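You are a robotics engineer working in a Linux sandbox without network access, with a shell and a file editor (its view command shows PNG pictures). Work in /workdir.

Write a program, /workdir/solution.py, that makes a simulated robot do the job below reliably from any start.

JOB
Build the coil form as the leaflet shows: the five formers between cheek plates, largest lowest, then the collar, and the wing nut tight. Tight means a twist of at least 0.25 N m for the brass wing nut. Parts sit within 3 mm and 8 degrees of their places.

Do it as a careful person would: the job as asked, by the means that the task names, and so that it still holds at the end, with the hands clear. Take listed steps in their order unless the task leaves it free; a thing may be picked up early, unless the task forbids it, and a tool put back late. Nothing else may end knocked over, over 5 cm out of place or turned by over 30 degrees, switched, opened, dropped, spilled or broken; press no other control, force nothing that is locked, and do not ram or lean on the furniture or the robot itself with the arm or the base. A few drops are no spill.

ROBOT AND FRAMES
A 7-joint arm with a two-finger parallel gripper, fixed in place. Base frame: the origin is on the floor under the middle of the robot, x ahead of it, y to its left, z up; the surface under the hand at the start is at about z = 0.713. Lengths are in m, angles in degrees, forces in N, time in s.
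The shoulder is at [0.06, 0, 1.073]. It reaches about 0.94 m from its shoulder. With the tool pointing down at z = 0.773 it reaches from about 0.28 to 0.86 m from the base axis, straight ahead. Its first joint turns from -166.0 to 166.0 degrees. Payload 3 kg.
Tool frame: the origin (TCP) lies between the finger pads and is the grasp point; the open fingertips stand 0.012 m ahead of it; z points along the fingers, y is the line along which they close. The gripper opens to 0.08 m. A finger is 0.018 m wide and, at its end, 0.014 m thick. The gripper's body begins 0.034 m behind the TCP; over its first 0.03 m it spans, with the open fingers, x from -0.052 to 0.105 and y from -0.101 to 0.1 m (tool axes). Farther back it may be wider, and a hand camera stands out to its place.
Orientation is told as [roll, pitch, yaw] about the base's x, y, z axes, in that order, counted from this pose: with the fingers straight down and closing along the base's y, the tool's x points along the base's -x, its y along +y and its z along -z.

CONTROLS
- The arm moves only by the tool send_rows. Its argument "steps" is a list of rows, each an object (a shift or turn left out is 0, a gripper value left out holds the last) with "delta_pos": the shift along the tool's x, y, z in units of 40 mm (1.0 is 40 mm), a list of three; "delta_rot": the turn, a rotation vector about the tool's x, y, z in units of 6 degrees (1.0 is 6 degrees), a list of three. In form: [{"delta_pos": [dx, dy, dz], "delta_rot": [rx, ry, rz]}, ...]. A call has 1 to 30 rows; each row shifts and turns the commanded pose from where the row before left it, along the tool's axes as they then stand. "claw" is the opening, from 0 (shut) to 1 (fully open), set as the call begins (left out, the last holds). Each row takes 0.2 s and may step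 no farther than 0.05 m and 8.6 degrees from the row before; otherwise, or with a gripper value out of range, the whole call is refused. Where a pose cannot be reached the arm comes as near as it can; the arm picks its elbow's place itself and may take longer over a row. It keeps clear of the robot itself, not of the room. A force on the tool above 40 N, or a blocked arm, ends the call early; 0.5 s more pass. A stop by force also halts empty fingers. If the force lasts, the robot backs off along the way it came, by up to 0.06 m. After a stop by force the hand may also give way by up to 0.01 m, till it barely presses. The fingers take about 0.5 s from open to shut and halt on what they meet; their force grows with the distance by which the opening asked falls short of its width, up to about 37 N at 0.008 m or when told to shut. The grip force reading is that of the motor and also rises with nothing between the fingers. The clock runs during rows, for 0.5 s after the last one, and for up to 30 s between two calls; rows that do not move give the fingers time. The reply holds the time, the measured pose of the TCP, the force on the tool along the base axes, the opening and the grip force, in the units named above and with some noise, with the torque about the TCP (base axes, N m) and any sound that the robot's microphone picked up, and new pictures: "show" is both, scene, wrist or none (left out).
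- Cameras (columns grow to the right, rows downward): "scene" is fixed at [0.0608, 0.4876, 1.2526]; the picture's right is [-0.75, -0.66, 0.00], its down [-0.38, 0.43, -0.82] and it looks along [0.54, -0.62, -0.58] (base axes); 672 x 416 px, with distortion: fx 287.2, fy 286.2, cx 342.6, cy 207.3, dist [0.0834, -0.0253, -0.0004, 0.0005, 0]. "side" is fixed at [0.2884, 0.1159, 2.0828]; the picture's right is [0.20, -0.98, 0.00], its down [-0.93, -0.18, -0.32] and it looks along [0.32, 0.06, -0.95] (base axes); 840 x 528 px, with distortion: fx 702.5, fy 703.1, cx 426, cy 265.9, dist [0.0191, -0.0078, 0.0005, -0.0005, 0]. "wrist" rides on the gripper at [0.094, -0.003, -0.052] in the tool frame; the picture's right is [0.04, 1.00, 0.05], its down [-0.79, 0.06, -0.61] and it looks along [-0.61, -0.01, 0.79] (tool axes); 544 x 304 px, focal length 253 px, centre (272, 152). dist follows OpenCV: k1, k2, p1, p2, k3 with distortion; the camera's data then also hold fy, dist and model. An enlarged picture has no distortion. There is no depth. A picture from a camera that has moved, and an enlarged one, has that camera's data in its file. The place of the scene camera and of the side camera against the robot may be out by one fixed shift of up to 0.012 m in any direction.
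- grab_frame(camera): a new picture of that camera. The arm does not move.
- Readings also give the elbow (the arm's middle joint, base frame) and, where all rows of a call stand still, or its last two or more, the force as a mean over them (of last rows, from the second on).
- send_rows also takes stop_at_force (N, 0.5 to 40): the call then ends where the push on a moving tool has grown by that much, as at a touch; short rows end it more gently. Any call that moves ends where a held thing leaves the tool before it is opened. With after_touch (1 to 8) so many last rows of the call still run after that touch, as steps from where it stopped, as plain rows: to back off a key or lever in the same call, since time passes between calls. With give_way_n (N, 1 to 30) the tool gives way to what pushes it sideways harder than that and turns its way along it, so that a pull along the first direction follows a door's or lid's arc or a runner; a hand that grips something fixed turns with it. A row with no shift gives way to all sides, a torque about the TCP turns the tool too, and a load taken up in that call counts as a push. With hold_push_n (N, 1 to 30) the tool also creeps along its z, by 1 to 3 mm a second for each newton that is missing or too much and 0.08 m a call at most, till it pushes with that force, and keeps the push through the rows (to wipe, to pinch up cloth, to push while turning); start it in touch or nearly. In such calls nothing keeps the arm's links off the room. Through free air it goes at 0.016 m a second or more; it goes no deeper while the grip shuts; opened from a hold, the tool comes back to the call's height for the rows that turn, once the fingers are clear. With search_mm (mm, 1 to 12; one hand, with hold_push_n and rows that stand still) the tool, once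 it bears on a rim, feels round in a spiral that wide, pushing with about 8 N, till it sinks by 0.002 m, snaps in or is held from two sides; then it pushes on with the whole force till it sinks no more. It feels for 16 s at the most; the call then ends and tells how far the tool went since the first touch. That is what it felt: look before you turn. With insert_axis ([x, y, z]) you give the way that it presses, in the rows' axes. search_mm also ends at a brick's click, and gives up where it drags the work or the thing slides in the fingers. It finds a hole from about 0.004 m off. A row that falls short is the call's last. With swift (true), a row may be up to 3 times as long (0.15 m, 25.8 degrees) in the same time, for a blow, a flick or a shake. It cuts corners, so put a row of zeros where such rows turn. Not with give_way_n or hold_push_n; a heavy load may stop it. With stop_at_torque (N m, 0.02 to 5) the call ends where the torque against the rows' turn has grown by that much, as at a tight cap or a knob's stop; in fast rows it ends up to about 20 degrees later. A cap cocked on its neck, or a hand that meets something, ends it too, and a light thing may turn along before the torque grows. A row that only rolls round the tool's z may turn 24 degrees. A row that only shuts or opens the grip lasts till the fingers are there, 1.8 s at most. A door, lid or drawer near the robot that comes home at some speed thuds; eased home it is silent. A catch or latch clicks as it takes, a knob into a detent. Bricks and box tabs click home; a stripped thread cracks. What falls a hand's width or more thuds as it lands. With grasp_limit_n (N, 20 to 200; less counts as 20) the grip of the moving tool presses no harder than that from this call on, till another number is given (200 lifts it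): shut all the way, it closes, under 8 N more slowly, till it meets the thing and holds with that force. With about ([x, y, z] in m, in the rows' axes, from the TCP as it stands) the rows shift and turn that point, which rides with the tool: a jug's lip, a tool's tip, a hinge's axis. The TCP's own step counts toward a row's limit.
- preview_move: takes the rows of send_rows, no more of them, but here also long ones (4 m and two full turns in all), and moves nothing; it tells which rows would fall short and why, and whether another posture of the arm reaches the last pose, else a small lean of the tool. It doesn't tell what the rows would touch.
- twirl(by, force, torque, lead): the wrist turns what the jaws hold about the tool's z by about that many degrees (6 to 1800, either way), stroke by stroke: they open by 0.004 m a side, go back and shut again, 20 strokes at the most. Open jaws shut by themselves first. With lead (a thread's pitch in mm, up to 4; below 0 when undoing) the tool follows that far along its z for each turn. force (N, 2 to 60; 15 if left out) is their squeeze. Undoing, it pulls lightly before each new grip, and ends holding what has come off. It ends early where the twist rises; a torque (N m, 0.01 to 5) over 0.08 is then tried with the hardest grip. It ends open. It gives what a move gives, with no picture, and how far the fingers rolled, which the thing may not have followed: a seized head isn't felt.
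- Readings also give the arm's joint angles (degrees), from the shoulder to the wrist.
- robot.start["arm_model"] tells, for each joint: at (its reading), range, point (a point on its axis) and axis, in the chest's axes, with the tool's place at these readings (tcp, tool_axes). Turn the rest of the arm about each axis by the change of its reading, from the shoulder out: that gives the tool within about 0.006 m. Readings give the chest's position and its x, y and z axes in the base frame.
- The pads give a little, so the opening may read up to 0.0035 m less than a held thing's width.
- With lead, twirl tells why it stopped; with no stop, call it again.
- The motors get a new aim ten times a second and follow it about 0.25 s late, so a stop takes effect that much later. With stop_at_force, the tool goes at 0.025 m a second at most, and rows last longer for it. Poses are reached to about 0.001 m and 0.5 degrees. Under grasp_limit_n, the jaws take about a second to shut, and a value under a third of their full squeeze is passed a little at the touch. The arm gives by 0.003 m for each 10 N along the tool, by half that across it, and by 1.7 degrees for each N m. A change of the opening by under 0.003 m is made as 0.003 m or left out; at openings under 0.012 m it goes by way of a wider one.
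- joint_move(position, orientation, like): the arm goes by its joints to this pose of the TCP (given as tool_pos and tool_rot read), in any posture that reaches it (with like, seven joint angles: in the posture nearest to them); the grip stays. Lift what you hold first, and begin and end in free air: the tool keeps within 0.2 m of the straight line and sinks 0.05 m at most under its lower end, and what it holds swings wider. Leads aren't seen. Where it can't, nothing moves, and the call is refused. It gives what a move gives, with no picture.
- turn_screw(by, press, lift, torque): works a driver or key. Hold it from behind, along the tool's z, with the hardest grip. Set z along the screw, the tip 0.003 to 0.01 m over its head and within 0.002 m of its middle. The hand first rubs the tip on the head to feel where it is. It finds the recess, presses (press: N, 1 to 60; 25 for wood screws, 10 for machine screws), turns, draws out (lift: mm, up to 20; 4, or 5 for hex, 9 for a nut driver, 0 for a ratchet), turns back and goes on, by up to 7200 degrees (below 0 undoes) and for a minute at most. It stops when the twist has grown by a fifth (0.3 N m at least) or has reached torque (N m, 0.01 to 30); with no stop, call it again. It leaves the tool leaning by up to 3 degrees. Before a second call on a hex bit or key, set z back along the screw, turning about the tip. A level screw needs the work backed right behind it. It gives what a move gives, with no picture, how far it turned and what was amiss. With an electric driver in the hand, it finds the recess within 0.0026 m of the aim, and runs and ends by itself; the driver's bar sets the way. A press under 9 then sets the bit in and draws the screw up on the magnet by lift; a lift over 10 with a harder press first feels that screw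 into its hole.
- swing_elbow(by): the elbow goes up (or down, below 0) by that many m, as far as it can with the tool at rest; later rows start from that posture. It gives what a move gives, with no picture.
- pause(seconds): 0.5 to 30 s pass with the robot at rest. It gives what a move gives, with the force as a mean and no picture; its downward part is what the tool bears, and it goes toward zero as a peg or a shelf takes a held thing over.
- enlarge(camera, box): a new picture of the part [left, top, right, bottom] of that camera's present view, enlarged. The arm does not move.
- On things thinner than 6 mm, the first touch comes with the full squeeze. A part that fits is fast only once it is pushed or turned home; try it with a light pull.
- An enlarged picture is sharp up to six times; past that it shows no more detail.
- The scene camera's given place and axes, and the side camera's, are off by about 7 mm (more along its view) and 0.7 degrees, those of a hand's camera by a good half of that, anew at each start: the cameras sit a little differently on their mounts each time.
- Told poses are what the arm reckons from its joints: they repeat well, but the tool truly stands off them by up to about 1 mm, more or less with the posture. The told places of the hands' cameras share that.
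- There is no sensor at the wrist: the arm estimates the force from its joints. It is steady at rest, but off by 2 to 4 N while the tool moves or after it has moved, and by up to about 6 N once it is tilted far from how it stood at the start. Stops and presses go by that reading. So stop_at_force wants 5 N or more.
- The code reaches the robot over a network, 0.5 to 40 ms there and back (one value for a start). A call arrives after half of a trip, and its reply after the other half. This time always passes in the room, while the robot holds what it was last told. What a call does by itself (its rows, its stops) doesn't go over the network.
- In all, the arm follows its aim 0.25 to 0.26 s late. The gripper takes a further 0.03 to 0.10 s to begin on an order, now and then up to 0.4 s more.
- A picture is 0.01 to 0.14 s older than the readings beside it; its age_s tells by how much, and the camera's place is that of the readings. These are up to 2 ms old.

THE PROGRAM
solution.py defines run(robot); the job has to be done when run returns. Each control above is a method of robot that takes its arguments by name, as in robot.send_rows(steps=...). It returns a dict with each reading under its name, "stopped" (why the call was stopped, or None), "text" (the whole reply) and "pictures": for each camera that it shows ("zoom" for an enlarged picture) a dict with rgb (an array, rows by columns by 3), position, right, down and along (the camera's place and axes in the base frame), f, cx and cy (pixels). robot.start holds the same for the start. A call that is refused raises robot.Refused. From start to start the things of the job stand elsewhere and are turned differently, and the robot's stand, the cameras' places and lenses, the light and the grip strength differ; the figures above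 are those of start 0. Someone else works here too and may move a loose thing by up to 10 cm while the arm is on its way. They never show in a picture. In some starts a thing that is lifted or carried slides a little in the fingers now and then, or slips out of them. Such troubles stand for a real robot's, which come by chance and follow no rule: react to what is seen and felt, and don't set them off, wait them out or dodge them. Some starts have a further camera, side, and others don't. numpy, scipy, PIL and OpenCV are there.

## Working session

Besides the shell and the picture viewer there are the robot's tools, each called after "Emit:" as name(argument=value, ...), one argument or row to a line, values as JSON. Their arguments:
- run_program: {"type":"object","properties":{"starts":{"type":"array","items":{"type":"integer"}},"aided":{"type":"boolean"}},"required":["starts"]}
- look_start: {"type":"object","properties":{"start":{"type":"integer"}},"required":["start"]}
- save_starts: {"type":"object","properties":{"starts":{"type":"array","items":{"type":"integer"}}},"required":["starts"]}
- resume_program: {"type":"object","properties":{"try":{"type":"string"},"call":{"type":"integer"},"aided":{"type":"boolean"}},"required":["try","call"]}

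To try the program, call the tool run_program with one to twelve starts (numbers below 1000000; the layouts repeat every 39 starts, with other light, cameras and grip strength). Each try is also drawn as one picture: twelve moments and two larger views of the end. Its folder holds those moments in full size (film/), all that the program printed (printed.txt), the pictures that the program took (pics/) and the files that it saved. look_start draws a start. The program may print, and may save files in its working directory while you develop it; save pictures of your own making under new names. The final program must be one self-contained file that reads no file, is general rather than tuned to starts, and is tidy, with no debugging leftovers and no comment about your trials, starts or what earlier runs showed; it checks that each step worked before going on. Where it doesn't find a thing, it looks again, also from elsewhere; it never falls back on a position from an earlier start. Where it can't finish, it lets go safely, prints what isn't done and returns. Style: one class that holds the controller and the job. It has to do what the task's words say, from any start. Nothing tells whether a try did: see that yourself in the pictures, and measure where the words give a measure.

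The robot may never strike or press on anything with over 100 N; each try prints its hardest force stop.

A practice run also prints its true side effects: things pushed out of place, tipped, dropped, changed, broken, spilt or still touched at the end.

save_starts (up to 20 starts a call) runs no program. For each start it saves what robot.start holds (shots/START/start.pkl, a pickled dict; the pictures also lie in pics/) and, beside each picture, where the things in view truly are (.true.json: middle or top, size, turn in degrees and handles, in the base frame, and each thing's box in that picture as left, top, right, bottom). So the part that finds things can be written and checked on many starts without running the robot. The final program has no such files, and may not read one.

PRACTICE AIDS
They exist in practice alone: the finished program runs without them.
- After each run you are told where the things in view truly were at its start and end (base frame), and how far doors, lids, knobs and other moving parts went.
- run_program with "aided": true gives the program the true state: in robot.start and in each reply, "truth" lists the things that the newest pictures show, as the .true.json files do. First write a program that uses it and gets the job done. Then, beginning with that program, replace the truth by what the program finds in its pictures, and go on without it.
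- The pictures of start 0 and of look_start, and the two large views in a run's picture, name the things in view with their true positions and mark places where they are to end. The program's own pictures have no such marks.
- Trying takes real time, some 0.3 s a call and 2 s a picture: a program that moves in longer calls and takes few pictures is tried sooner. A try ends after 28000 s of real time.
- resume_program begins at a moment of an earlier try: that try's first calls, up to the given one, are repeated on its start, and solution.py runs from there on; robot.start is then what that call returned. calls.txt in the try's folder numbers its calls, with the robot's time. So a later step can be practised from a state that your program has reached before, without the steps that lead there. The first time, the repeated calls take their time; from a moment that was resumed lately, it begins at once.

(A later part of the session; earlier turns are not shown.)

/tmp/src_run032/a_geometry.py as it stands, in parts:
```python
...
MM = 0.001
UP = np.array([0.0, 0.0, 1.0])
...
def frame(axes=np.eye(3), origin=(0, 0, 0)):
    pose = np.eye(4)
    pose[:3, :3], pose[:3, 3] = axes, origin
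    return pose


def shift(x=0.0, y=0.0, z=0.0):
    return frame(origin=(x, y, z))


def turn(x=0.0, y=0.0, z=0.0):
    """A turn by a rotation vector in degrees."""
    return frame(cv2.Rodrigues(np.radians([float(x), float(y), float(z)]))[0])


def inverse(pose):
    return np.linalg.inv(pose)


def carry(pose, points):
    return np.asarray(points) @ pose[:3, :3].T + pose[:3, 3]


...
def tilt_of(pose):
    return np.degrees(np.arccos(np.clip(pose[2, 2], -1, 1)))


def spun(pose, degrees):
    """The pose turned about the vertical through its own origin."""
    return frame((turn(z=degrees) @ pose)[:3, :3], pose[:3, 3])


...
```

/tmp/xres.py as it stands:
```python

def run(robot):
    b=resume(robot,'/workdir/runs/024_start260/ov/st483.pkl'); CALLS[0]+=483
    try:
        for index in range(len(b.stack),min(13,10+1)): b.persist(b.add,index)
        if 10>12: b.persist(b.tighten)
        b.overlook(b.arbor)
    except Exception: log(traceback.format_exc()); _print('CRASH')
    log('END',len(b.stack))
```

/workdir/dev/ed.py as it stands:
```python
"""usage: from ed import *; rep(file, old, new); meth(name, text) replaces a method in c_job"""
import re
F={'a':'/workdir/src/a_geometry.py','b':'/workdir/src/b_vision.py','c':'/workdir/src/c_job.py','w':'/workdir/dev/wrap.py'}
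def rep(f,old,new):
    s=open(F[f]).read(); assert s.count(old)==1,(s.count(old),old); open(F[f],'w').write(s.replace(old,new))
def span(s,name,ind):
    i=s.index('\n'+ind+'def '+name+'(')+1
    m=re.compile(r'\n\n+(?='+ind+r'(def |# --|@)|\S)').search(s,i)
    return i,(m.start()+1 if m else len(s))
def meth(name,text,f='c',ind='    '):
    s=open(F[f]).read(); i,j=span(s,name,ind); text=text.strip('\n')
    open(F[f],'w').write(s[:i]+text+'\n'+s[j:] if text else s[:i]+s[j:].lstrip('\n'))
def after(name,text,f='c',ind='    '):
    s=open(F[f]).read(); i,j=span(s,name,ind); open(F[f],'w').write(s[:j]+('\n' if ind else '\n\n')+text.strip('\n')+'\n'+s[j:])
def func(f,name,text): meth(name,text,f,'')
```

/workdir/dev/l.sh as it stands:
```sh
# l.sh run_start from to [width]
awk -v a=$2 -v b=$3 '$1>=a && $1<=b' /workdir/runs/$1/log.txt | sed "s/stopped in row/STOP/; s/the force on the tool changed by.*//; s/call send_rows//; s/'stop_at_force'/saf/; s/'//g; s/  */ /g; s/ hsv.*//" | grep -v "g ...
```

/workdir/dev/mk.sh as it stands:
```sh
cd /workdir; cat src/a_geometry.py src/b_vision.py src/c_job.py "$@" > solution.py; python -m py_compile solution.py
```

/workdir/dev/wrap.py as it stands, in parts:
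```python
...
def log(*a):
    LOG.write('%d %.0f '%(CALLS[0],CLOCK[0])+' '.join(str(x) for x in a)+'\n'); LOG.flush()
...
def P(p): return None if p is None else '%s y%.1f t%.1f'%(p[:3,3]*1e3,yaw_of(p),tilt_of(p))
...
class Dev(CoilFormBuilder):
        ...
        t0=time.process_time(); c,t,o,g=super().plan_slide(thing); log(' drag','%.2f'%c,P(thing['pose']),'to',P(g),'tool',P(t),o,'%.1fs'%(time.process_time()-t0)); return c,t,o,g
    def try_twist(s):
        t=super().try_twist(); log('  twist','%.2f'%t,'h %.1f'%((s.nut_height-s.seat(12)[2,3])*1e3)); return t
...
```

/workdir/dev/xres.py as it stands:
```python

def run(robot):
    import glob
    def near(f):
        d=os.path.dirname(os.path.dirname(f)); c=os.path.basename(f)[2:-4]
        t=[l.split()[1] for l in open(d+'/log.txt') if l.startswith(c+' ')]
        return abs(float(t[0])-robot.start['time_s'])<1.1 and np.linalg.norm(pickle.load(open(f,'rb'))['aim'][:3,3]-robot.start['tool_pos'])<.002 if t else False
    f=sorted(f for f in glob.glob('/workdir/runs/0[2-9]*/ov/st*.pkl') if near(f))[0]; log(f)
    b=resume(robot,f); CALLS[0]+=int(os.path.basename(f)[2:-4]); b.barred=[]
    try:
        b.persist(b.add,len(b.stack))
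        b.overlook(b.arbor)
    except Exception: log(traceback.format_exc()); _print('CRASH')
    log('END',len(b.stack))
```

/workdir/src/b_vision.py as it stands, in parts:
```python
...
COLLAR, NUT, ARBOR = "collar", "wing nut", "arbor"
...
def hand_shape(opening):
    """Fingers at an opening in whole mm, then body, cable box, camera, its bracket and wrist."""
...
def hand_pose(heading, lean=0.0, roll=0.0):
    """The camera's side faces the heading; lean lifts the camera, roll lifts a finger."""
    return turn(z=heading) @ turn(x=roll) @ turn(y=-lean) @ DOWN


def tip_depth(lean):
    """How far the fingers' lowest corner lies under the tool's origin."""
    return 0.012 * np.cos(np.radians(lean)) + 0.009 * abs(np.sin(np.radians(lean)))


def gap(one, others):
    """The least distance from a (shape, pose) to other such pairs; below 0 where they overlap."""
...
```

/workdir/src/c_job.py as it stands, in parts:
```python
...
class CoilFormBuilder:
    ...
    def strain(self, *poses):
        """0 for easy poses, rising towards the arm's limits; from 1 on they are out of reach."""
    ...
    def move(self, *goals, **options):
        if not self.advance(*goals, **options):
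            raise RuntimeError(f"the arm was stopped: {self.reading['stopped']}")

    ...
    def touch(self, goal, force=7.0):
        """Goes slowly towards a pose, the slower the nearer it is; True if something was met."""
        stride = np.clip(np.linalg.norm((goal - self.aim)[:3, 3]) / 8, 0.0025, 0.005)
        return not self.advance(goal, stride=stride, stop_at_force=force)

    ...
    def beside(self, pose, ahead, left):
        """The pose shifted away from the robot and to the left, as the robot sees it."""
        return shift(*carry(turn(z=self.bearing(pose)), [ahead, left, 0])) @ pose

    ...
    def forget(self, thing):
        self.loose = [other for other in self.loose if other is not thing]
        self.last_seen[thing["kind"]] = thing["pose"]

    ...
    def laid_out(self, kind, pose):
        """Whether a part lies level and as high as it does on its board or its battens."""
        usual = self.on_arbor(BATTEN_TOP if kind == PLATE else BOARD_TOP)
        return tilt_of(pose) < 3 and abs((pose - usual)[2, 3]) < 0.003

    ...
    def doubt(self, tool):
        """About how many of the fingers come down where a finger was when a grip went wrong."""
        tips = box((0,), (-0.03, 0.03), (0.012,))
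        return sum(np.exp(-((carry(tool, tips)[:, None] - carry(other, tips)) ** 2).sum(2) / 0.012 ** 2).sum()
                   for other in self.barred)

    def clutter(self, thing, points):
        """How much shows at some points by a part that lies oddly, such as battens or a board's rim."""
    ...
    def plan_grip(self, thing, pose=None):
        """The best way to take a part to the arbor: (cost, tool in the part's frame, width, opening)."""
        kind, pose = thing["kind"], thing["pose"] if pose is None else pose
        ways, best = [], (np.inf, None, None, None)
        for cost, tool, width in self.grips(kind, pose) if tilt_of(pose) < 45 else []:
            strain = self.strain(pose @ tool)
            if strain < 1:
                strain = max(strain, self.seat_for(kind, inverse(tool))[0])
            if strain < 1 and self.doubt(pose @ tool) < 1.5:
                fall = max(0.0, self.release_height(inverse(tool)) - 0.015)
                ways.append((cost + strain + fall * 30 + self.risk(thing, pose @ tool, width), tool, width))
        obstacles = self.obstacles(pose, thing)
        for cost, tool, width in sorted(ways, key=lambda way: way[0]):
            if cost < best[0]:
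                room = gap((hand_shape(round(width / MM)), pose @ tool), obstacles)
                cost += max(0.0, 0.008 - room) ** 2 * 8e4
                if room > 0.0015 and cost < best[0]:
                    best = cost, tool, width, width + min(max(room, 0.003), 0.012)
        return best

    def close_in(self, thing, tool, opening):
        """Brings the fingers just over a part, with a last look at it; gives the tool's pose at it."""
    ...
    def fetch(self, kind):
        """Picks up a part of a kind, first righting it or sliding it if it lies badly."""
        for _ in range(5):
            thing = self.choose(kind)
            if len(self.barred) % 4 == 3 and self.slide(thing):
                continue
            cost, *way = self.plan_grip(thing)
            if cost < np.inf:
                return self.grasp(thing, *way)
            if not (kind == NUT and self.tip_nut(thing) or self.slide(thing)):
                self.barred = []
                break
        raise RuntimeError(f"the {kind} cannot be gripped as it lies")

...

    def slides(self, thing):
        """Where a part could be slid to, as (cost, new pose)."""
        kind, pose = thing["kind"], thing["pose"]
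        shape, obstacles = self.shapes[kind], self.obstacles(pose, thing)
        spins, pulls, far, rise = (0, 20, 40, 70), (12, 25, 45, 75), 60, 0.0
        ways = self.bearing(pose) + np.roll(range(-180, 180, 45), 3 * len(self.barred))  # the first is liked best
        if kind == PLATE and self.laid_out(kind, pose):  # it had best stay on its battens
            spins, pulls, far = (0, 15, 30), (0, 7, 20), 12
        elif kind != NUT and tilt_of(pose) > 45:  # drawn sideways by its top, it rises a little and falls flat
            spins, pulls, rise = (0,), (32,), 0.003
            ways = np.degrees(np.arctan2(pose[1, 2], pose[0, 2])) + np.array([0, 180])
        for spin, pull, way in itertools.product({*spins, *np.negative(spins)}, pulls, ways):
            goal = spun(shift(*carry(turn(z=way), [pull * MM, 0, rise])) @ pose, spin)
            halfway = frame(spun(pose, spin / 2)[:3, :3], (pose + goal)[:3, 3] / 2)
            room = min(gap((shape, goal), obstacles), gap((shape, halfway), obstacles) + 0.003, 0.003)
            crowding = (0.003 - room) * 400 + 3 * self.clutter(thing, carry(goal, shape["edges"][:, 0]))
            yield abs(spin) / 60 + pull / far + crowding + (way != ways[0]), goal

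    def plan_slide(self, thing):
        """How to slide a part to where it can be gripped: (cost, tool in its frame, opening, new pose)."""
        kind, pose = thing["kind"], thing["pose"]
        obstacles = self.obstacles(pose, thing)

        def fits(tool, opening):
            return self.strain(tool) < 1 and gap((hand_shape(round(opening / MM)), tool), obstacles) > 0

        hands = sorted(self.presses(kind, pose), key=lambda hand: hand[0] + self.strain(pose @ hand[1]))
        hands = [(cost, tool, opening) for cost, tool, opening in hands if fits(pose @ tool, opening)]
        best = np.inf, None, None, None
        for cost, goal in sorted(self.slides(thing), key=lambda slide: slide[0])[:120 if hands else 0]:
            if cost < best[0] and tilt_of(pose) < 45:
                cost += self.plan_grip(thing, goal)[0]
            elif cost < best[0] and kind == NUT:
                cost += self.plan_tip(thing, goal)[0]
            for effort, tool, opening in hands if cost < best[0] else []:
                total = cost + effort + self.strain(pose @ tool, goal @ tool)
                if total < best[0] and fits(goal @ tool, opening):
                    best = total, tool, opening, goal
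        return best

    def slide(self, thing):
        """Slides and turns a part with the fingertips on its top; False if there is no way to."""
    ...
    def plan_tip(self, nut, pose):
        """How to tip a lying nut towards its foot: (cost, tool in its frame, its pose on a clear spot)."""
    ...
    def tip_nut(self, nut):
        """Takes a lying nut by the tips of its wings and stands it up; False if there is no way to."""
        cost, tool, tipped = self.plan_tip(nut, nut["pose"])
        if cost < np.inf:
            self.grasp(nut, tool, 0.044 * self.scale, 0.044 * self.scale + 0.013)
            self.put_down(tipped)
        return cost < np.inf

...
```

```bash
cd /workdir && ls runs/034_start282 runs/034_start282/ov 2>&1 | head -20; sh dev/l.sh 035_start287 710 960 170 | awk '!/sift/ || $7>0.5' | head -90
```

```text
runs/034_start282:
log.txt
ov
printed.txt
solution.py

runs/034_start282/ov:
711 928 ADD 9 white former real 664 cpu 1
717 932 fit 1 check_arbor arbor 0.75 d [ 0.3 0.1 -0. ] [-0. 0. -0.2] 
718 932 fit 2 accept white 0.00 d [0. 0. 0.] [ 0. 0. -0.] 
719 932 fit 3 trace_part white 0.00 d [0. 0. 0.] [ 0. 0. -0.] 
720 932 fit 4 trace_part white 0.00 d [0. 0. 0.] [ 0. 0. -0.] 
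721 932 fit 5 trace_part white 0.24 d [ 46.3 -30.8 -0. ] [ 0. -0. -28.] 
732 937 fit 14 sift white 0.97 d [ 1. -0. -7.2] [-0. -0. 1.2] share 1.00
732 937 survey [485.9 473.9] missing {}
734 944 survey [411.9 394.4] missing {}
735 944 fit 15 confirm white 0.91 d [-0.4 -0.7 0. ] [0. 0. 0.] share 1.00
737 946 fit 16 confirm white 0.93 d [ 0.5 0.5 -2.1] [0. 0. 0.] share 1.00
737 946 drag 2.50 [411.9 394.2 730.3] y82.0 t90.0 to [443. 386.6 733.3] y82.0 t90.0 tool [-1.5 27.9 1. ] y90.0 t101.7 0.03070296509218061 1.4s
739 958 {saf: 12} [412.5 392.7 804. ] F [0.2, 1.4, 1.7] Tz 0.06 w 0.0311 q7 -141.4 
740 958 fit 17 confirm white 0.93 d [-0.4 0.4 0. ] [-0. -0. 0.] share 1.00
741 961 {saf: 12} [412.1 392.7 776.3] F [0.1, 0.5, 0.8] Tz -0.17 w 0.0311 q7 -142.4 
743 964 {saf: 7.0} [412.7 393. 758.3] F [-0.3, -0.3, 2.1] Tz -0.07 w 0.0311 q7 -142.4 STOP 8: 
744 967 {saf: 25} [443.4 384.2 759.3] F [-1.6, 1.2, 0.5] Tz -0.09 w 0.0311 q7 -144.0 
756 974 fit 26 sift white 0.89 d [ 4.5 5.1 -6.8] [-0. -0. -0.1] share 1.00
756 974 survey [411.5 394.7] missing {}
759 979 fit 27 confirm wing 0.24 d [-0.4 0. 0. ] [-0. -0. 2.7] 
768 979 nutc 8 6.2s [[571. 353.1 741. ] y104.2 t96.3, [567.1 350.7 734.3] y94.8 t90.0, [466.1 326.5 725.1] y161.0 t0.0, [580.9 356.9 747.8] y-162.8 t180.0]
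772 979 survey [437. 387.7] missing {wing nut: 1}
773 979 fit 32 confirm white 0.90 d [0.1 0.3 0. ] [0. 0. 0.] share 1.00
775 989 fit 33 confirm white 0.91 d [-0.3 0.6 -0. ] [-0. -0. 0.] share 1.00
775 989 drag 2.67 [436.8 388.6 732.8] y63.2 t90.0 to [405.9 396.9 735.8] y63.2 t90.0 tool [-1.6 27.9 1.1] y90.0 t101.6 0.031034052461536156 1.3s
777 1001 {saf: 12} [437.3 387. 806.1] F [0.2, 0.8, 0.6] Tz 0.05 w 0.0311 q7 -143.0 
778 1001 fit 34 confirm white 0.94 d [ 1.2 -0.1 -2.1] [0. 0. 0.] share 1.00
779 1004 {saf: 12} [438.4 387.1 776.3] F [0.1, 0.4, -1.0] Tz 0.09 w 0.0311 q7 -143.1 
781 1007 {saf: 7.0} [439.2 387.2 758.5] F [0.8, 0.5, 0.3] Tz -0.06 w 0.0311 q7 -144.1 STOP 8: 
782 1010 {saf: 25} [405.1 394.8 760.9] F [1.2, 0.2, 0.2] Tz -0.06 w 0.0311 q7 -141.5 
798 1017 nutc 8 6.0s [[563.8 350. 734.3] y89.2 t90.0, [571.5 353.2 738.8] y103.1 t95.9, [576.4 356.1 747.8] y-163.9 t180.0, [527.9 352.7 734.3] y-87.9 t90.0]
807 1017 fit 47 sift white 0.89 d [ 3. 4.7 -6.6] [-0. -0. 0.4] share 1.00
807 1017 survey [437.9 388.5] missing {wing nut: 1}
818 1029 nutc 7 6.0s [[567.9 351. 734.3] y93.7 t90.0, [521. 356.3 734.3] y47.6 t90.0, [469.5 326.6 725.1] y172.1 t0.0, [469.2 326.2 725.1] y171.2 t0.0]
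822 1029 survey [422.9 391.7] missing {wing nut: 1}
823 1029 fit 52 confirm white 0.89 d [-0.3 0.1 0. ] [ 0. 0. -0.] share 1.00
825 1038 fit 53 confirm white 0.91 d [ 0.6 0.5 -2.8] [0. 0. 0.1] share 1.00
825 1038 drag 2.32 [423.3 392.3 730.2] y-42.5 t90.0 to [454.3 384.3 733.2] y-42.5 t90.0 tool [-1.6 27.9 1. ] y90.0 t101.6 0.03089530944045185 1.2s
827 1050 {saf: 12} [423. 389.9 803.4] F [0.0, 0.4, 1.0] Tz 0.03 w 0.0312 q7 -142.6 
828 1050 fit 54 confirm white 0.92 d [-0.1 0.4 0. ] [-0. -0. -0.1] share 1.00
829 1053 {saf: 12} [423.1 391.1 777.1] F [-0.1, 1.6, 0.0] Tz 0.01 w 0.0312 q7 -142.7 
834 1059 {saf: 7.0} [424. 390.9 758.1] F [0.7, 0.0, 2.5] Tz -0.12 w 0.0312 q7 -142.7 STOP 8: 
835 1062 {saf: 25} [454.1 382.8 759.2] F [-1.4, 1.0, 1.4] Tz -0.19 w 0.0312 q7 -144.1 
851 1069 nutc 7 6.2s [[559.8 349.8 737.1] y89.2 t88.5, [448.7 326.5 743.9] y-15.3 t171.3, [520.1 352.7 734.3] y-113.1 t90.0, [449.4 327.1 725.1] y168.0 t0.0]
860 1069 fit 67 sift white 0.90 d [ 3.9 4.8 -6.6] [-0. -0. -0.3] share 1.00
860 1069 survey [423.2 392.8] missing {wing nut: 1}
871 1082 nutc 8 6.1s [[567. 350.4 734.3] y94.2 t90.0, [572.9 353.6 738.6] y103.4 t96.2, [581.2 356.7 747.8] y-163.0 t180.0, [469.9 326.2 725.1] y172.4 t0.0]
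875 1082 survey [443.5 387.1] missing {wing nut: 1}
876 1082 fit 72 confirm white 0.89 d [ 0. -0.1 -0. ] [-0. 0. -0.] share 1.00
878 1091 fit 73 confirm white 0.93 d [ 0.6 0.4 -2.4] [0. 0. 0.1] share 1.00
878 1091 drag 2.38 [444.1 387.5 730.6] y-86.2 t90.0 to [475. 379.1 733.6] y-86.2 t90.0 tool [ 1.6 27.9 1.1] y90.0 t101.6 0.030960965889720124 1.2s
880 1102 {saf: 12} [444.7 389.5 803.4] F [0.4, 0.4, -0.7] Tz -0.08 w 0.0311 q7 -120.6 
881 1102 fit 74 confirm white 0.93 d [0.2 0.1 0. ] [-0. -0. -0.2] share 1.00
882 1105 {saf: 12} [445.2 388.9 777. ] F [-0.8, 0.8, 0.3] Tz -0.01 w 0.0311 q7 -121.2 
887 1111 {saf: 7.0} [446.6 388.6 758.2] F [0.4, 0.6, 1.4] Tz -0.04 w 0.0309 q7 -121.1 STOP 8: 
888 1114 {saf: 25} [475.8 380.2 759.4] F [-0.4, 1.3, 0.9] Tz -0.1 w 0.0311 q7 -122.5 
892 1120 fit 75 sift white 0.95 d [ 0.6 0.1 -0. ] [ 0. -0. -1.9] share 1.00
901 1120 nutc 8 5.9s [[568.7 351.1 734.3] y95.4 t90.0, [573.2 353.7 737.6] y101.8 t96.7, [467.1 326.5 725.1] y160.8 t0.0, [575.5 356.9 747.8] y-162.6 t180.0]
905 1120 survey [444.3 387.6] missing {wing nut: 1}
916 1130 nutc 7 6.0s [[563.3 349.8 734.3] y88.4 t90.0, [515.2 460.2 732.2] y134.9 t77.8, [584.5 357.6 734.3] y131.9 t90.0, [523.2 352.8 734.3] y-110.6 t90.0]
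920 1130 survey [471.8 378.7] missing {wing nut: 1}
921 1130 fit 84 confirm white 0.96 d [ 0.8 0. -0. ] [ 0. -0. 0.1] share 1.00
923 1139 fit 85 confirm white 0.99 d [ 1.9 1.4 -8.3] [ 0. -0. 0.5] share 1.00
923 1139 grasp white former [474.6 380.1 717. ] y73.8 t0.0 tool [ 2.5 -0. 16.9] y-0.0 t160.0 open 12.0 fall 0 [556. 12.7 49. -19. ]
925 1147 {saf: 12} [474.9 382.3 777.6] F [0.0, 1.1, 0.9] Tz 0.06 w 0.0407 q7 -20.9 
926 1147 fit 86 confirm white 0.99 d [0.2 0.1 0. ] [ 0. -0. -0.1] share 1.00
927 1150 {saf: 12} [475. 382.4 750.8] F [0.3, 0.7, 0.9] Tz -0.1 w 0.0407 q7 -21.2 
929 1154 {saf: 7.0} [475.1 382.3 733.5] F [-0.9, 1.1, 1.0] Tz -0.13 w 0.0407 q7 -20.9 
930 1155 {claw: 0.0} [475.1 382.3 733.5] F [-0.9, 1.2, 1.0] Tz -0.13 w 0.0279 q7 -20.9 
931 1157 {saf: 12} [475.1 382.4 757.8] F [0.0, -0.6, -0.1] Tz -0.27 w 0.0279 q7 -21.2 
937 1163 fit 87 check_arbor arbor 0.73 d [ 0.2 -0.2 -0. ] [-0. 0. 0.2] 
939 1165 fit 88 measure_grip white 0.99 d [-0.3 -0.3 -0. ] [-0. 0. -0.2] share 1.00
945 1172 {saf: 8} [375.3 528.2 866.6] F [-0.2, 0.1, -0.8] Tz -0.03 w 0.0279 q7 27.2 
947 1174 fit 89 measure_grip white 0.97 d [ 0.3 0.5 -0. ] [-0. 0. 0.] share 1.00
948 1176 {saf: 8} [375.3 527.9 846.7] F [-1.2, -0.1, 0.7] Tz -0.03 w 0.0279 q7 26.1 
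951 1178 fit 90 accept white 0.99 d [ 0. -0.2 0. ] [ 0. -0. -0.3] share 1.00
952 1181 END 10
```

```bash
cd /workdir/dev && python - <<'E'
from ed import *
meth('slides','''
    def slides(self, thing):
        """Where a part could be slid to, as (cost, new pose)."""
        kind, pose = thing["kind"], thing["pose"]
        shape, obstacles = self.shapes[kind], self.obstacles(pose, thing)
        spins, pulls, far = (0, 20, 40, 70), (12, 25, 45, 75), 60
        if kind == PLATE and self.laid_out(kind, pose):
            spins, pulls, far = (0, 15, 30), (0, 7, 20), 12  # it had best stay on its battens
        ways = np.roll(range(-180, 180, 45), 3 * len(self.barred))  # each time another comes first
        for spin, pull, way in itertools.product({*spins, *np.negative(spins)}, pulls, ways):
            goal = spun(self.beside(pose, *carry(turn(z=way), [pull * MM, 0, 0])[:2]), spin)
            halfway = frame(spun(pose, spin / 2)[:3, :3], (pose + goal)[:3, 3] / 2)
            room = min(gap((shape, goal), obstacles), gap((shape, halfway), obstacles) + 0.003, 0.003)
            crowding = (0.003 - room) * 400 + 3 * self.clutter(thing, carry(goal, shape["edges"][:, 0]))
            yield abs(spin) / 60 + pull / far + crowding + (way != ways[0]), goal
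''')
rep('c','''            if cost < best[0] and tilt_of(pose) < 45:
                cost += self.plan_grip(thing, goal)[0]
            elif cost < best[0] and kind == NUT:
                cost += self.plan_tip(thing, goal)[0]
''','''            if cost < best[0]:
                cost += plan_next(thing, goal)[0]
''')
rep('c','''        obstacles = self.obstacles(pose, thing)

        def fits(''','''        obstacles = self.obstacles(pose, thing)
        plan_next = self.plan_grip if tilt_of(pose) < 45 else self.plan_tip if kind == NUT else self.plan_topple

        def fits(''')
after('slide','''
    def plan_topple(self, thing, pose):
        """How to lay flat a part on edge by a rising push: (cost, tool in its frame before and after)."""
        shape, obstacles = self.shapes[thing["kind"]], self.obstacles(pose, thing)
        _, height, thickness = np.ptp(shape["corners"], axis=0)
        middle = shift(*carry(pose, UP * thickness / 2)) @ turn(z=np.degrees(np.arctan2(pose[1, 2], pose[0, 2])))
        best = np.inf, None, None
        for side, heading, lean in itertools.product((0, 180), (90, -90), range(-10, 41, 10)):
            onward = middle @ turn(z=side)
            tools = [onward @ shift(x - thickness / 2, 0, rise * height + tip_depth(lean)) @ hand_pose(heading, lean)
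                     for x, rise in [(0.022, 0.1), (0.052, 0.6)]]
            fallen = onward @ shift(height / 2 + thickness, 0, thickness - height / 2) @ turn(y=90)
            crowded = gap((shape, fallen @ inverse(onward) @ pose), obstacles) < 0.003
            cost = self.strain(*tools) + abs(lean) / 60 + self.doubt(tools[0]) + 2 * crowded
            if (tilt_of(pose) > 45 and cost < best[0] and self.strain(*tools) < 1
                    and min(gap((hand_shape(50), tool), obstacles) for tool in tools) > 0.001):
                best = cost, *[inverse(pose) @ tool for tool in tools]
        return best

    def topple(self, thing):
        """Lays flat a part that stands on edge; False if there is no way to."""
        cost, before, after = self.plan_topple(thing, thing["pose"])
        if cost < np.inf:
            if self.touch(self.close_in(thing, before, 0.05)):
                raise RuntimeError(f"the fingers landed on something beside the {thing['kind']}")
            self.forget(thing)
            self.touch(thing["pose"] @ after, 8)
            self.move(shift(z=0.03) @ self.aim)
        return cost < np.inf
''')
rep('c','''            if not (kind == NUT and self.tip_nut(thing) or self.slide(thing)):''','''            right = self.tip_nut if kind == NUT else self.topple
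            if not (right(thing) or self.slide(thing)):''')
rep('w','''    def try_twist(s):''','''    def topple(s,t):
        c,a,b=s.plan_topple(t,t['pose']); log(' topple','%.2f'%c,P(t['pose']),a is not None and P(t['pose']@a)); return super().topple(t)
    def try_twist(s):''')
E
cd .. && sh dev/mk.sh dev/wrap.py dev/xres.py
```

```text
(no output)
```

Emit:
resume_program(
  try="032_start287",
  call=710,
  aided=true,
)

```text
start 287: the program ran to its end; ended at 2197 s after 1265 calls; force stops 0; side effects: none; picture: runs/036_start287/film.png
truly, at the start (base frame, m): former arbor middle [0.373, 0.527, 0.792], turned 112.0 degrees; brown cheek plate middle [0.018, 0.469, 0.737], turned 25.0 degrees; red coil former middle [0.646, 0.458, 0.732], turned -40.0 degrees; brown cheek plate middle [0.106, 0.469, 0.737], turned -160.0 degrees; yellow coil former middle [0.698, 0.573, 0.732], turned 30.0 degrees; brown cheek plate middle [0.195, 0.475, 0.737], turned -2.0 degrees; green coil former middle [0.554, 0.588, 0.732], turned -4.0 degrees; brown cheek plate middle [0.007, 0.598, 0.737], turned -176.0 degrees; blue coil former middle [0.714, 0.442, 0.732], turned 145.0 degrees; brown cheek plate middle [0.095, 0.605, 0.737], turned 16.0 degrees; white coil former middle [0.549, 0.488, 0.732], turned 177.0 degrees; brown cheek plate middle [0.184, 0.609, 0.737], turned 16.0 degrees; clamp collar middle [0.567, 0.381, 0.73], turned -84.0 degrees; brass wing nut middle [0.675, 0.364, 0.736], turned 72.0 degrees; cheek board middle [0.102, 0.538, 0.725], turned 2.0 degrees
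truly, at the end (base frame, m): former arbor middle [0.441, 0.497, 0.792], turned 153.0 degrees; brown cheek plate middle [0.441, 0.497, 0.788], turned -27.0 degrees; brown cheek plate middle [0.441, 0.497, 0.807], turned 153.0 degrees; brown cheek plate middle [0.441, 0.497, 0.749], turned -27.0 degrees; brown cheek plate middle [0.303, 0.601, 0.718], turned 169.0 degrees; brown cheek plate middle [0.441, 0.497, 0.768], turned -27.0 degrees; white coil former middle [0.441, 0.497, 0.836], turned 153.0 degrees; brown cheek plate middle [0.441, 0.497, 0.826], turned -28.0 degrees; clamp collar middle [0.569, 0.382, 0.73], turned -85.0 degrees; brass wing nut middle [0.677, 0.364, 0.736], turned 71.0 degrees; former board middle [0.635, 0.502, 0.72], turned -3.0 degrees; cheek board middle [0.1, 0.538, 0.725], turned 2.0 degrees; coil form leaflet middle [0.432, 0.88, 0.845], turned -6.0 degrees
Trying again: the white former cannot be gripped as it lies.
Trying again: the white former cannot be gripped as it lies.
Trying again: the white former cannot be gripped as it lies.
Trying again: the white former cannot be gripped as it lies.
Trying again: the white former was not found.
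Trying again: the fingers did not close on the white former.
Trying again: the arbor was not seen where it stood.
```

Emit:
resume_program(
  try="032_start289",
  call=821,
  aided=true,
)

```text
start 289: the program ran to its end; ended at 1292 s after 141 calls; force stops 0; side effects: none; picture: runs/037_start289/film.png
truly, at the start (base frame, m): former arbor middle [0.527, 0.56, 0.794], turned 143.0 degrees; brown cheek plate middle [0.181, 0.672, 0.739], turned 129.0 degrees; red coil former middle [0.781, 0.303, 0.734], turned -93.0 degrees; brown cheek plate middle [0.239, 0.609, 0.739], turned 136.0 degrees; yellow coil former middle [0.688, 0.345, 0.734], turned -112.0 degrees; brown cheek plate middle [0.304, 0.545, 0.739], turned -79.0 degrees; green coil former middle [0.773, 0.428, 0.734], turned 16.0 degrees; brown cheek plate middle [0.29, 0.775, 0.739], turned -51.0 degrees; blue coil former middle [0.674, 0.288, 0.734], turned 75.0 degrees; brown cheek plate middle [0.344, 0.71, 0.739], turned 133.0 degrees; white coil former middle [0.629, 0.394, 0.734], turned 94.0 degrees; brown cheek plate middle [0.409, 0.648, 0.739], turned -62.0 degrees; clamp collar middle [0.585, 0.35, 0.732], turned -168.0 degrees; brass wing nut middle [0.598, 0.278, 0.738], turned -94.0 degrees
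truly, at the end (base frame, m): former arbor middle [0.527, 0.56, 0.794], turned 143.0 degrees; brown cheek plate middle [0.527, 0.56, 0.771], turned 143.0 degrees; red coil former middle [0.527, 0.56, 0.761], turned -37.0 degrees; brown cheek plate middle [0.527, 0.559, 0.829], turned 143.0 degrees; yellow coil former middle [0.528, 0.56, 0.78], turned -38.0 degrees; brown cheek plate middle [0.361, 0.533, 0.73], turned -85.0 degrees; green coil former middle [0.527, 0.56, 0.8], turned -37.0 degrees; brown cheek plate middle [0.527, 0.56, 0.79], turned -37.0 degrees; blue coil former middle [0.528, 0.56, 0.819], turned 143.0 degrees; brown cheek plate middle [0.528, 0.56, 0.751], turned 143.0 degrees; white coil former middle [0.527, 0.56, 0.839], turned -37.0 degrees; brown cheek plate middle [0.527, 0.56, 0.809], turned -37.0 degrees; clamp collar middle [0.583, 0.351, 0.732], turned -168.0 degrees; brass wing nut middle [0.595, 0.28, 0.738], turned -95.0 degrees; former board middle [0.703, 0.354, 0.722], turned -72.0 degrees; cheek board middle [0.295, 0.66, 0.727], turned -45.0 degrees
```

```bash
cd /workdir && sh dev/l.sh 036_start287 710 2000 150 | grep "topple\|drag\|PRINT\|saf: 8\|saf: 25\|grasp" | head -70; echo; sh dev/l.sh 037_start289 710 2000 150 | grep "topple\|drag\|PRINT\|saf: 8\|saf: 7\|saf: 25\|grasp" | head -20
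```

```text
737 944 topple 0.17 [411.8 394.2 730.5] y75.1 t90.0 [433.2 389. 746.7] y76.3 t170.0
744 961 {saf: 8} [462.3 383.1 761.2] F [-1.8, 0.8, -0.7] Tz -0.17 w 0.0501 q7 -24.7 
761 971 topple 0.49 [427.4 390.7 730.5] y-89.2 t90.0 [448.7 385.3 746.8] y75.8 t170.0
772 992 {saf: 8} [477. 378.1 761. ] F [-1.9, 0.2, -0.3] Tz -0.08 w 0.0501 q7 -24.9 
816 1016 topple 0.35 [444.5 386. 733.1] y71.2 t90.0 [465.8 380.4 747.9] y75.4 t180.0
823 1033 {saf: 8} [495.6 373.2 759.8] F [-0.6, 0.0, -0.1] Tz -0.12 w 0.0501 q7 -33.8 
866 1059 drag 2.67 [463.2 381.7 730.2] y77.5 t90.0 to [418.2 382.9 730.2] y77.5 t90.0 tool [-1.6 27.9 1.1] y90.0 t101.7 0.030836311253964147 3.6s
873 1082 {saf: 25} [419.7 380.8 758. ] F [2.3, -0.2, 5.6] Tz -0.24 w 0.0311 q7 -140.4 
916 1112 topple 0.54 [419. 382.4 730.2] y74.4 t90.0 [411.5 384.3 746.5] y75.8 t170.0
927 1132 {saf: 8} [382.9 391.6 761.3] F [0.6, -0.3, 0.1] Tz -0.23 w 0.0498 q7 -14.8 
928 1133 PRINT Trying again: the white former cannot be gripped as it lies.
972 1159 topple 0.89 [400.3 387.3 730.3] y-14.1 t90.0 [392.8 389.1 746.6] y76.9 t170.0
979 1176 {saf: 8} [363.5 395.9 760.6] F [0.7, 0.7, 0.2] Tz -0.08 w 0.0498 q7 -13.5 
1022 1200 topple 1.14 [384.2 390.4 730.8] y70.3 t90.0 [376.7 392.1 747.1] y77.7 t170.0
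1033 1221 {saf: 8} [348.1 398.4 761.5] F [-1.1, -0.4, -0.5] Tz -0.26 w 0.0498 q7 -13.0 
1076 1245 drag 3.23 [365.6 394.1 732.8] y69.2 t90.0 to [410.3 399.7 732.8] y69.2 t90.0 tool [ 0.1 29.3 8. ] y-90.0 t129.2 0.030049428866197977 3.7s
1083 1267 {saf: 25} [418.3 399.5 759.3] F [0.2, -0.2, 4.9] Tz -0.13 w 0.0302 q7 23.9 
1126 1293 topple 1.25 [409.2 401.3 732.8] y73.8 t90.0 [401.6 402.7 747.6] y79.3 t180.0
1133 1310 {saf: 8} [373.2 408.3 760.3] F [-1.1, -0.8, -0.8] Tz -0.22 w 0.0498 q7 -21.5 
1173 1335 topple 1.64 [392.8 404.7 732.7] y69.1 t90.0 [385.2 406.1 747.5] y79.5 t180.0
1180 1352 {saf: 8} [356.9 411.1 760.4] F [0.2, -0.2, -0.6] Tz -0.17 w 0.0498 q7 -20.0 
1181 1353 PRINT Trying again: the white former cannot be gripped as it lies.
1201 1365 topple 1.36 [377.5 407.7 730.4] y68.4 t90.0 [369.9 409. 745.2] y79.7 t180.0
1208 1382 {saf: 8} [340.8 414.5 759.8] F [0.0, -0.8, -0.5] Tz -0.22 w 0.0498 q7 -18.4 
1227 1394 drag 2.47 [358.1 411.4 730. ] y-88.6 t90.0 to [284. 399.6 730. ] y-88.6 t90.0 tool [-0.3 29.3 7.9] y-90.0 t127.2 0.018380669547967757 3.1s
1234 1417 {saf: 25} [292.8 398.1 759.6] F [5.1, 1.1, 6.6] Tz -0.06 w 0.0179 q7 27.3 
1253 1431 topple 0.17 [282.5 399.5 732.7] y-96.0 t90.0 [274.9 400.9 748.9] y79.3 t170.0
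1262 1449 {saf: 8} [246.5 406.2 763.9] F [0.1, 0.6, -0.7] Tz -0.21 w 0.0501 q7 -2.6 
1279 1460 topple 0.54 [268.1 402.6 730.4] y80.4 t90.0 [260.5 403.7 746.6] y81.4 t170.0
1290 1481 {saf: 8} [230.7 408. 761.5] F [-0.1, 0.6, -1.4] Tz -0.16 w 0.0501 q7 -1.9 
1307 1492 topple 0.58 [253.1 404.9 730. ] y63.7 t90.0 [245.5 406. 746.2] y82.4 t170.0
1318 1512 {saf: 8} [215.8 409.6 761. ] F [0.3, 0.2, -0.8] Tz -0.22 w 0.0501 q7 -1.0 
1319 1513 PRINT Trying again: the white former cannot be gripped as it lies.
1337 1525 drag 2.40 [238.1 406.6 730.8] y74.9 t90.0 to [280. 423. 730.8] y74.9 t90.0 tool [-0.3 29.2 8.9] y90.0 t60.4 0.029714402499255874 2.8s
1347 1550 {saf: 25} [287.7 422.8 759.3] F [-3.9, 0.6, 6.3] Tz -0.1 w 0.0294 q7 -34.4 
1364 1563 topple 0.28 [278.1 423.2 732.4] y72.6 t90.0 [270.4 424.1 748.7] y82.9 t170.0
1375 1583 {saf: 8} [241.9 427.9 762.8] F [0.4, 0.7, -0.3] Tz -0.11 w 0.0501 q7 -2.6 
1392 1594 topple 0.58 [262.3 425.2 732.7] y74.9 t90.0 [254.7 426. 748.9] y84.3 t170.0
1403 1614 {saf: 8} [226.1 429. 763.5] F [0.3, -0.3, -0.7] Tz -0.23 w 0.0501 q7 -2.2 
1420 1625 topple 1.05 [251.6 427.1 730.3] y57.6 t90.0 [243.9 427.7 746.5] y85.4 t170.0
1430 1645 {saf: 8} [213.8 429.9 761.2] F [-0.3, 1.3, -0.4] Tz -0.21 w 0.0501 q7 -1.1 
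1447 1655 drag 4.07 [238. 428. 732.7] y84.2 t90.0 to [279.6 445.2 732.7] y84.2 t90.0 tool [-0.5 29.2 8.9] y90.0 t61.5 0.024123202390283156 6.5s
1456 1683 {saf: 25} [288.1 443.5 759.3] F [-2.5, 0.7, 0.5] Tz -0.15 w 0.0241 q7 -35.8 
1457 1684 PRINT Trying again: the white former cannot be gripped as it lies.
1475 1698 topple 0.72 [273.4 443.4 730.4] y75.5 t90.0 [265.7 443.2 745.3] y91.5 t180.0
1486 1719 {saf: 8} [236.2 442.7 759. ] F [0.8, -0.7, 0.0] Tz -0.11 w 0.0499 q7 -10.8 
1503 1730 topple 1.12 [251.7 442.9 732.9] y84.1 t90.0 [244. 442.7 747.8] y91.5 t180.0
1510 1746 {saf: 8} [215.7 441.9 759.6] F [0.3, -0.4, -0.7] Tz -0.14 w 0.0499 q7 -8.9 
1527 1757 topple 1.07 [234.2 442.3 732.3] y89.7 t90.0 [226.5 442. 747.2] y92.2 t180.0
1535 1775 {saf: 8} [197.2 440. 761.9] F [-0.3, 0.2, -0.4] Tz -0.15 w 0.0499 q7 -7.6 
1614 1819 PRINT Trying again: the white former was not found.
1684 1855 drag 5.23 [237.9 442.9 722.8] y92.0 t27.5 to [226.7 447.4 722.8] y52.0 t27.5 tool [-2.1 13.8 25.3] y-64.8 t166.8 0.03614505145128905 25.1s
1693 1900 {saf: 25} [225.3 446.5 754. ] F [0.8, -4.2, 11.7] Tz -0.23 w 0.0361 q7 52.9 
1708 1912 grasp white former [240.8 440.9 724.2] y83.3 t20.6 tool [ 2.5 -0. 15.9] y-0.0 t170.0 open 5.4 fall 0 [439.2 53.9 26.6 -67. ]
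1719 1934 PRINT Trying again: the fingers did not close on the white former.
1744 1951 topple 2.37 [231.5 443.2 732.7] y71.9 t90.0 [223.8 443.7 749. ] y85.8 t170.0
1756 1972 {saf: 8} [195.9 446.2 761.6] F [-0.7, 1.5, -0.5] Tz -0.2 w 0.0501 q7 5.5 
1823 2010 topple inf [234.4 443.2 724.8] y91.4 t26.8 False
1823 2010 drag 4.70 [234.4 443.2 724.8] y91.4 t26.8 to [304.2 415.8 724.8] y51.4 t26.8 tool [-0. 11.9 26.8] y-91.2 t176.7 0.029165798989443083 18.0s
1835 2053 {saf: 25} [298.3 413.6 748.9] F [-13.1, -3.1, 0.4] Tz 0.11 w 0.0293 q7 42.8 
1880 2081 drag 4.52 [249.9 441.6 716.8] y90.8 t0.0 to [266.5 399.8 716.8] y90.8 t0.0 tool [-2.1 3.8 28.7] y-60.8 t160.0 0.034596704525028804 16.7s
1889 2118 {saf: 25} [262.1 397.8 744.5] F [-0.9, 1.0, 6.9] Tz -0.26 w 0.0347 q7 30.8 
1933 2144 grasp white former [265.3 400.2 717.2] y90.8 t0.0 tool [ 2.5 -0. 16.9] y-0.0 t160.0 open 11.6 fall 0 [449.1 14.6 37. -13. ]
1952 2174 PRINT Trying again: the arbor was not seen where it stood.
1968 2189 {saf: 8} [442.2 499.3 867.9] F [0.6, 0.4, 0.8] Tz -0.02 w 0.0279 q7 -3.4 
1971 2192 {saf: 8} [442.2 499.4 847.8] F [-0.2, 0.5, 1.3] Tz -0.12 w 0.0279 q7 -3.2 

852 1120 topple 0.00 [561.6 383.8 741.9] y-161.7 t90.0 [556.3 389.3 756.7] y44.0 t180.0
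858 1134 {saf: 7.0} [556.5 389.2 757.2] F [1.4, 2.2, -0.7] Tz 0.18 w 0.0502 q7 -13.0 
859 1136 {saf: 8} [535.7 410.7 771.7] F [0.3, 1.9, 0.4] Tz -0.04 w 0.0502 q7 -10.0 
876 1146 topple 0.12 [547.4 397.8 741.9] y-160.7 t90.0 [542.1 403.4 756.7] y44.0 t180.0
882 1160 {saf: 7.0} [542.7 402.7 756.5] F [-0.3, -0.1, 1.2] Tz 0.0 w 0.0502 q7 -11.9 
883 1162 {saf: 8} [522.2 424. 770.7] F [0.5, 1.4, -0.7] Tz 0.02 w 0.0502 q7 -8.8 
900 1172 topple 0.18 [533.6 412. 741.9] y-160.2 t90.0 [528.2 417.5 756.7] y-135.9 t180.0
908 1192 {saf: 7.0} [528.5 417.7 756.8] F [0.8, 0.9, -0.2] Tz 0.12 w 0.0502 q7 -175.2 
909 1195 {saf: 8} [507.9 439.4 771.1] F [2.0, 0.5, -0.9] Tz -0.1 w 0.0502 q7 -172.3 
919 1207 drag 4.59 [509.5 446.6 718.9] y12.5 t0.0 to [464.5 446.8 718.9] y12.5 t0.0 tool [ 0. 0. 26.3] y62.5 t180.0 0.03595295894188215 14.3s
925 1236 {saf: 7.0} [510.7 446.8 744.7] F [0.5, 2.5, 1.3] Tz 0.1 w 0.0363 q7 -35.3 STOP 8: 
926 1239 {saf: 25} [465.7 445.7 744.7] F [1.6, 0.1, 4.4] Tz 0.16 w 0.036 q7 -32.5 
935 1248 grasp white former [463.8 445.6 719.4] y12.3 t0.0 tool [-2.5 0. 15.9] y-180.0 t170.0 open 12.0 fall 0 [ 509. 23.7 14.5 -123. ]
943 1267 {saf: 7.0} [461.9 444.8 734.1] F [0.8, 0.6, 1.0] Tz 0.16 w 0.0409 q7 -124.9 
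955 1284 {saf: 8} [529.7 562. 870.1] F [1.7, 0.4, -0.2] Tz 0.16 w 0.0281 q7 -6.8 
958 1288 {saf: 8} [529. 561.9 850.5] F [-0.8, -0.2, 0.8] Tz 0.06 w 0.0281 q7 -7.2 
```

```bash
cd /workdir && ls && ls dev src && wc -l src/*.py && cat dev/mk.sh
```

```text
__pycache__
dev
pics
runs
shots
solution.py
src
start0
dev:
a.png
arb1.pkl
arb11.pkl
arb15.pkl
arb18.pkl
arb31.pkl
arb37.pkl
arb4.pkl
arb7.pkl
b.png
c.png
cal0.pkl
cal0.py
clear.py
colours.py
common.py
dims.py
dims2.py
dims3.py
ed.py
eng0.py
fing.py
h.py
l.sh
lib0.py
m0.png
m1.png
m2.png
m3.png
mk.sh
mont.py
res.sh
sc.png
sum.sh
t1.py
t10.py
t11.py
t12.py
t13.py
t14.py
t15.py
t2.py
t3.py
t4.py
t6.py
t7.py
t8.py
t9.py
wrap.py
wrap0.py
x1.py
x2.py
xdrop.py
xres.py

src:
a_geometry.py
b_vision.py
c_job.py
  233 src/a_geometry.py
  240 src/b_vision.py
  988 src/c_job.py
 1461 total
cd /workdir; cat src/a_geometry.py src/b_vision.py src/c_job.py "$@" > solution.py; python -m py_compile solution.py
```

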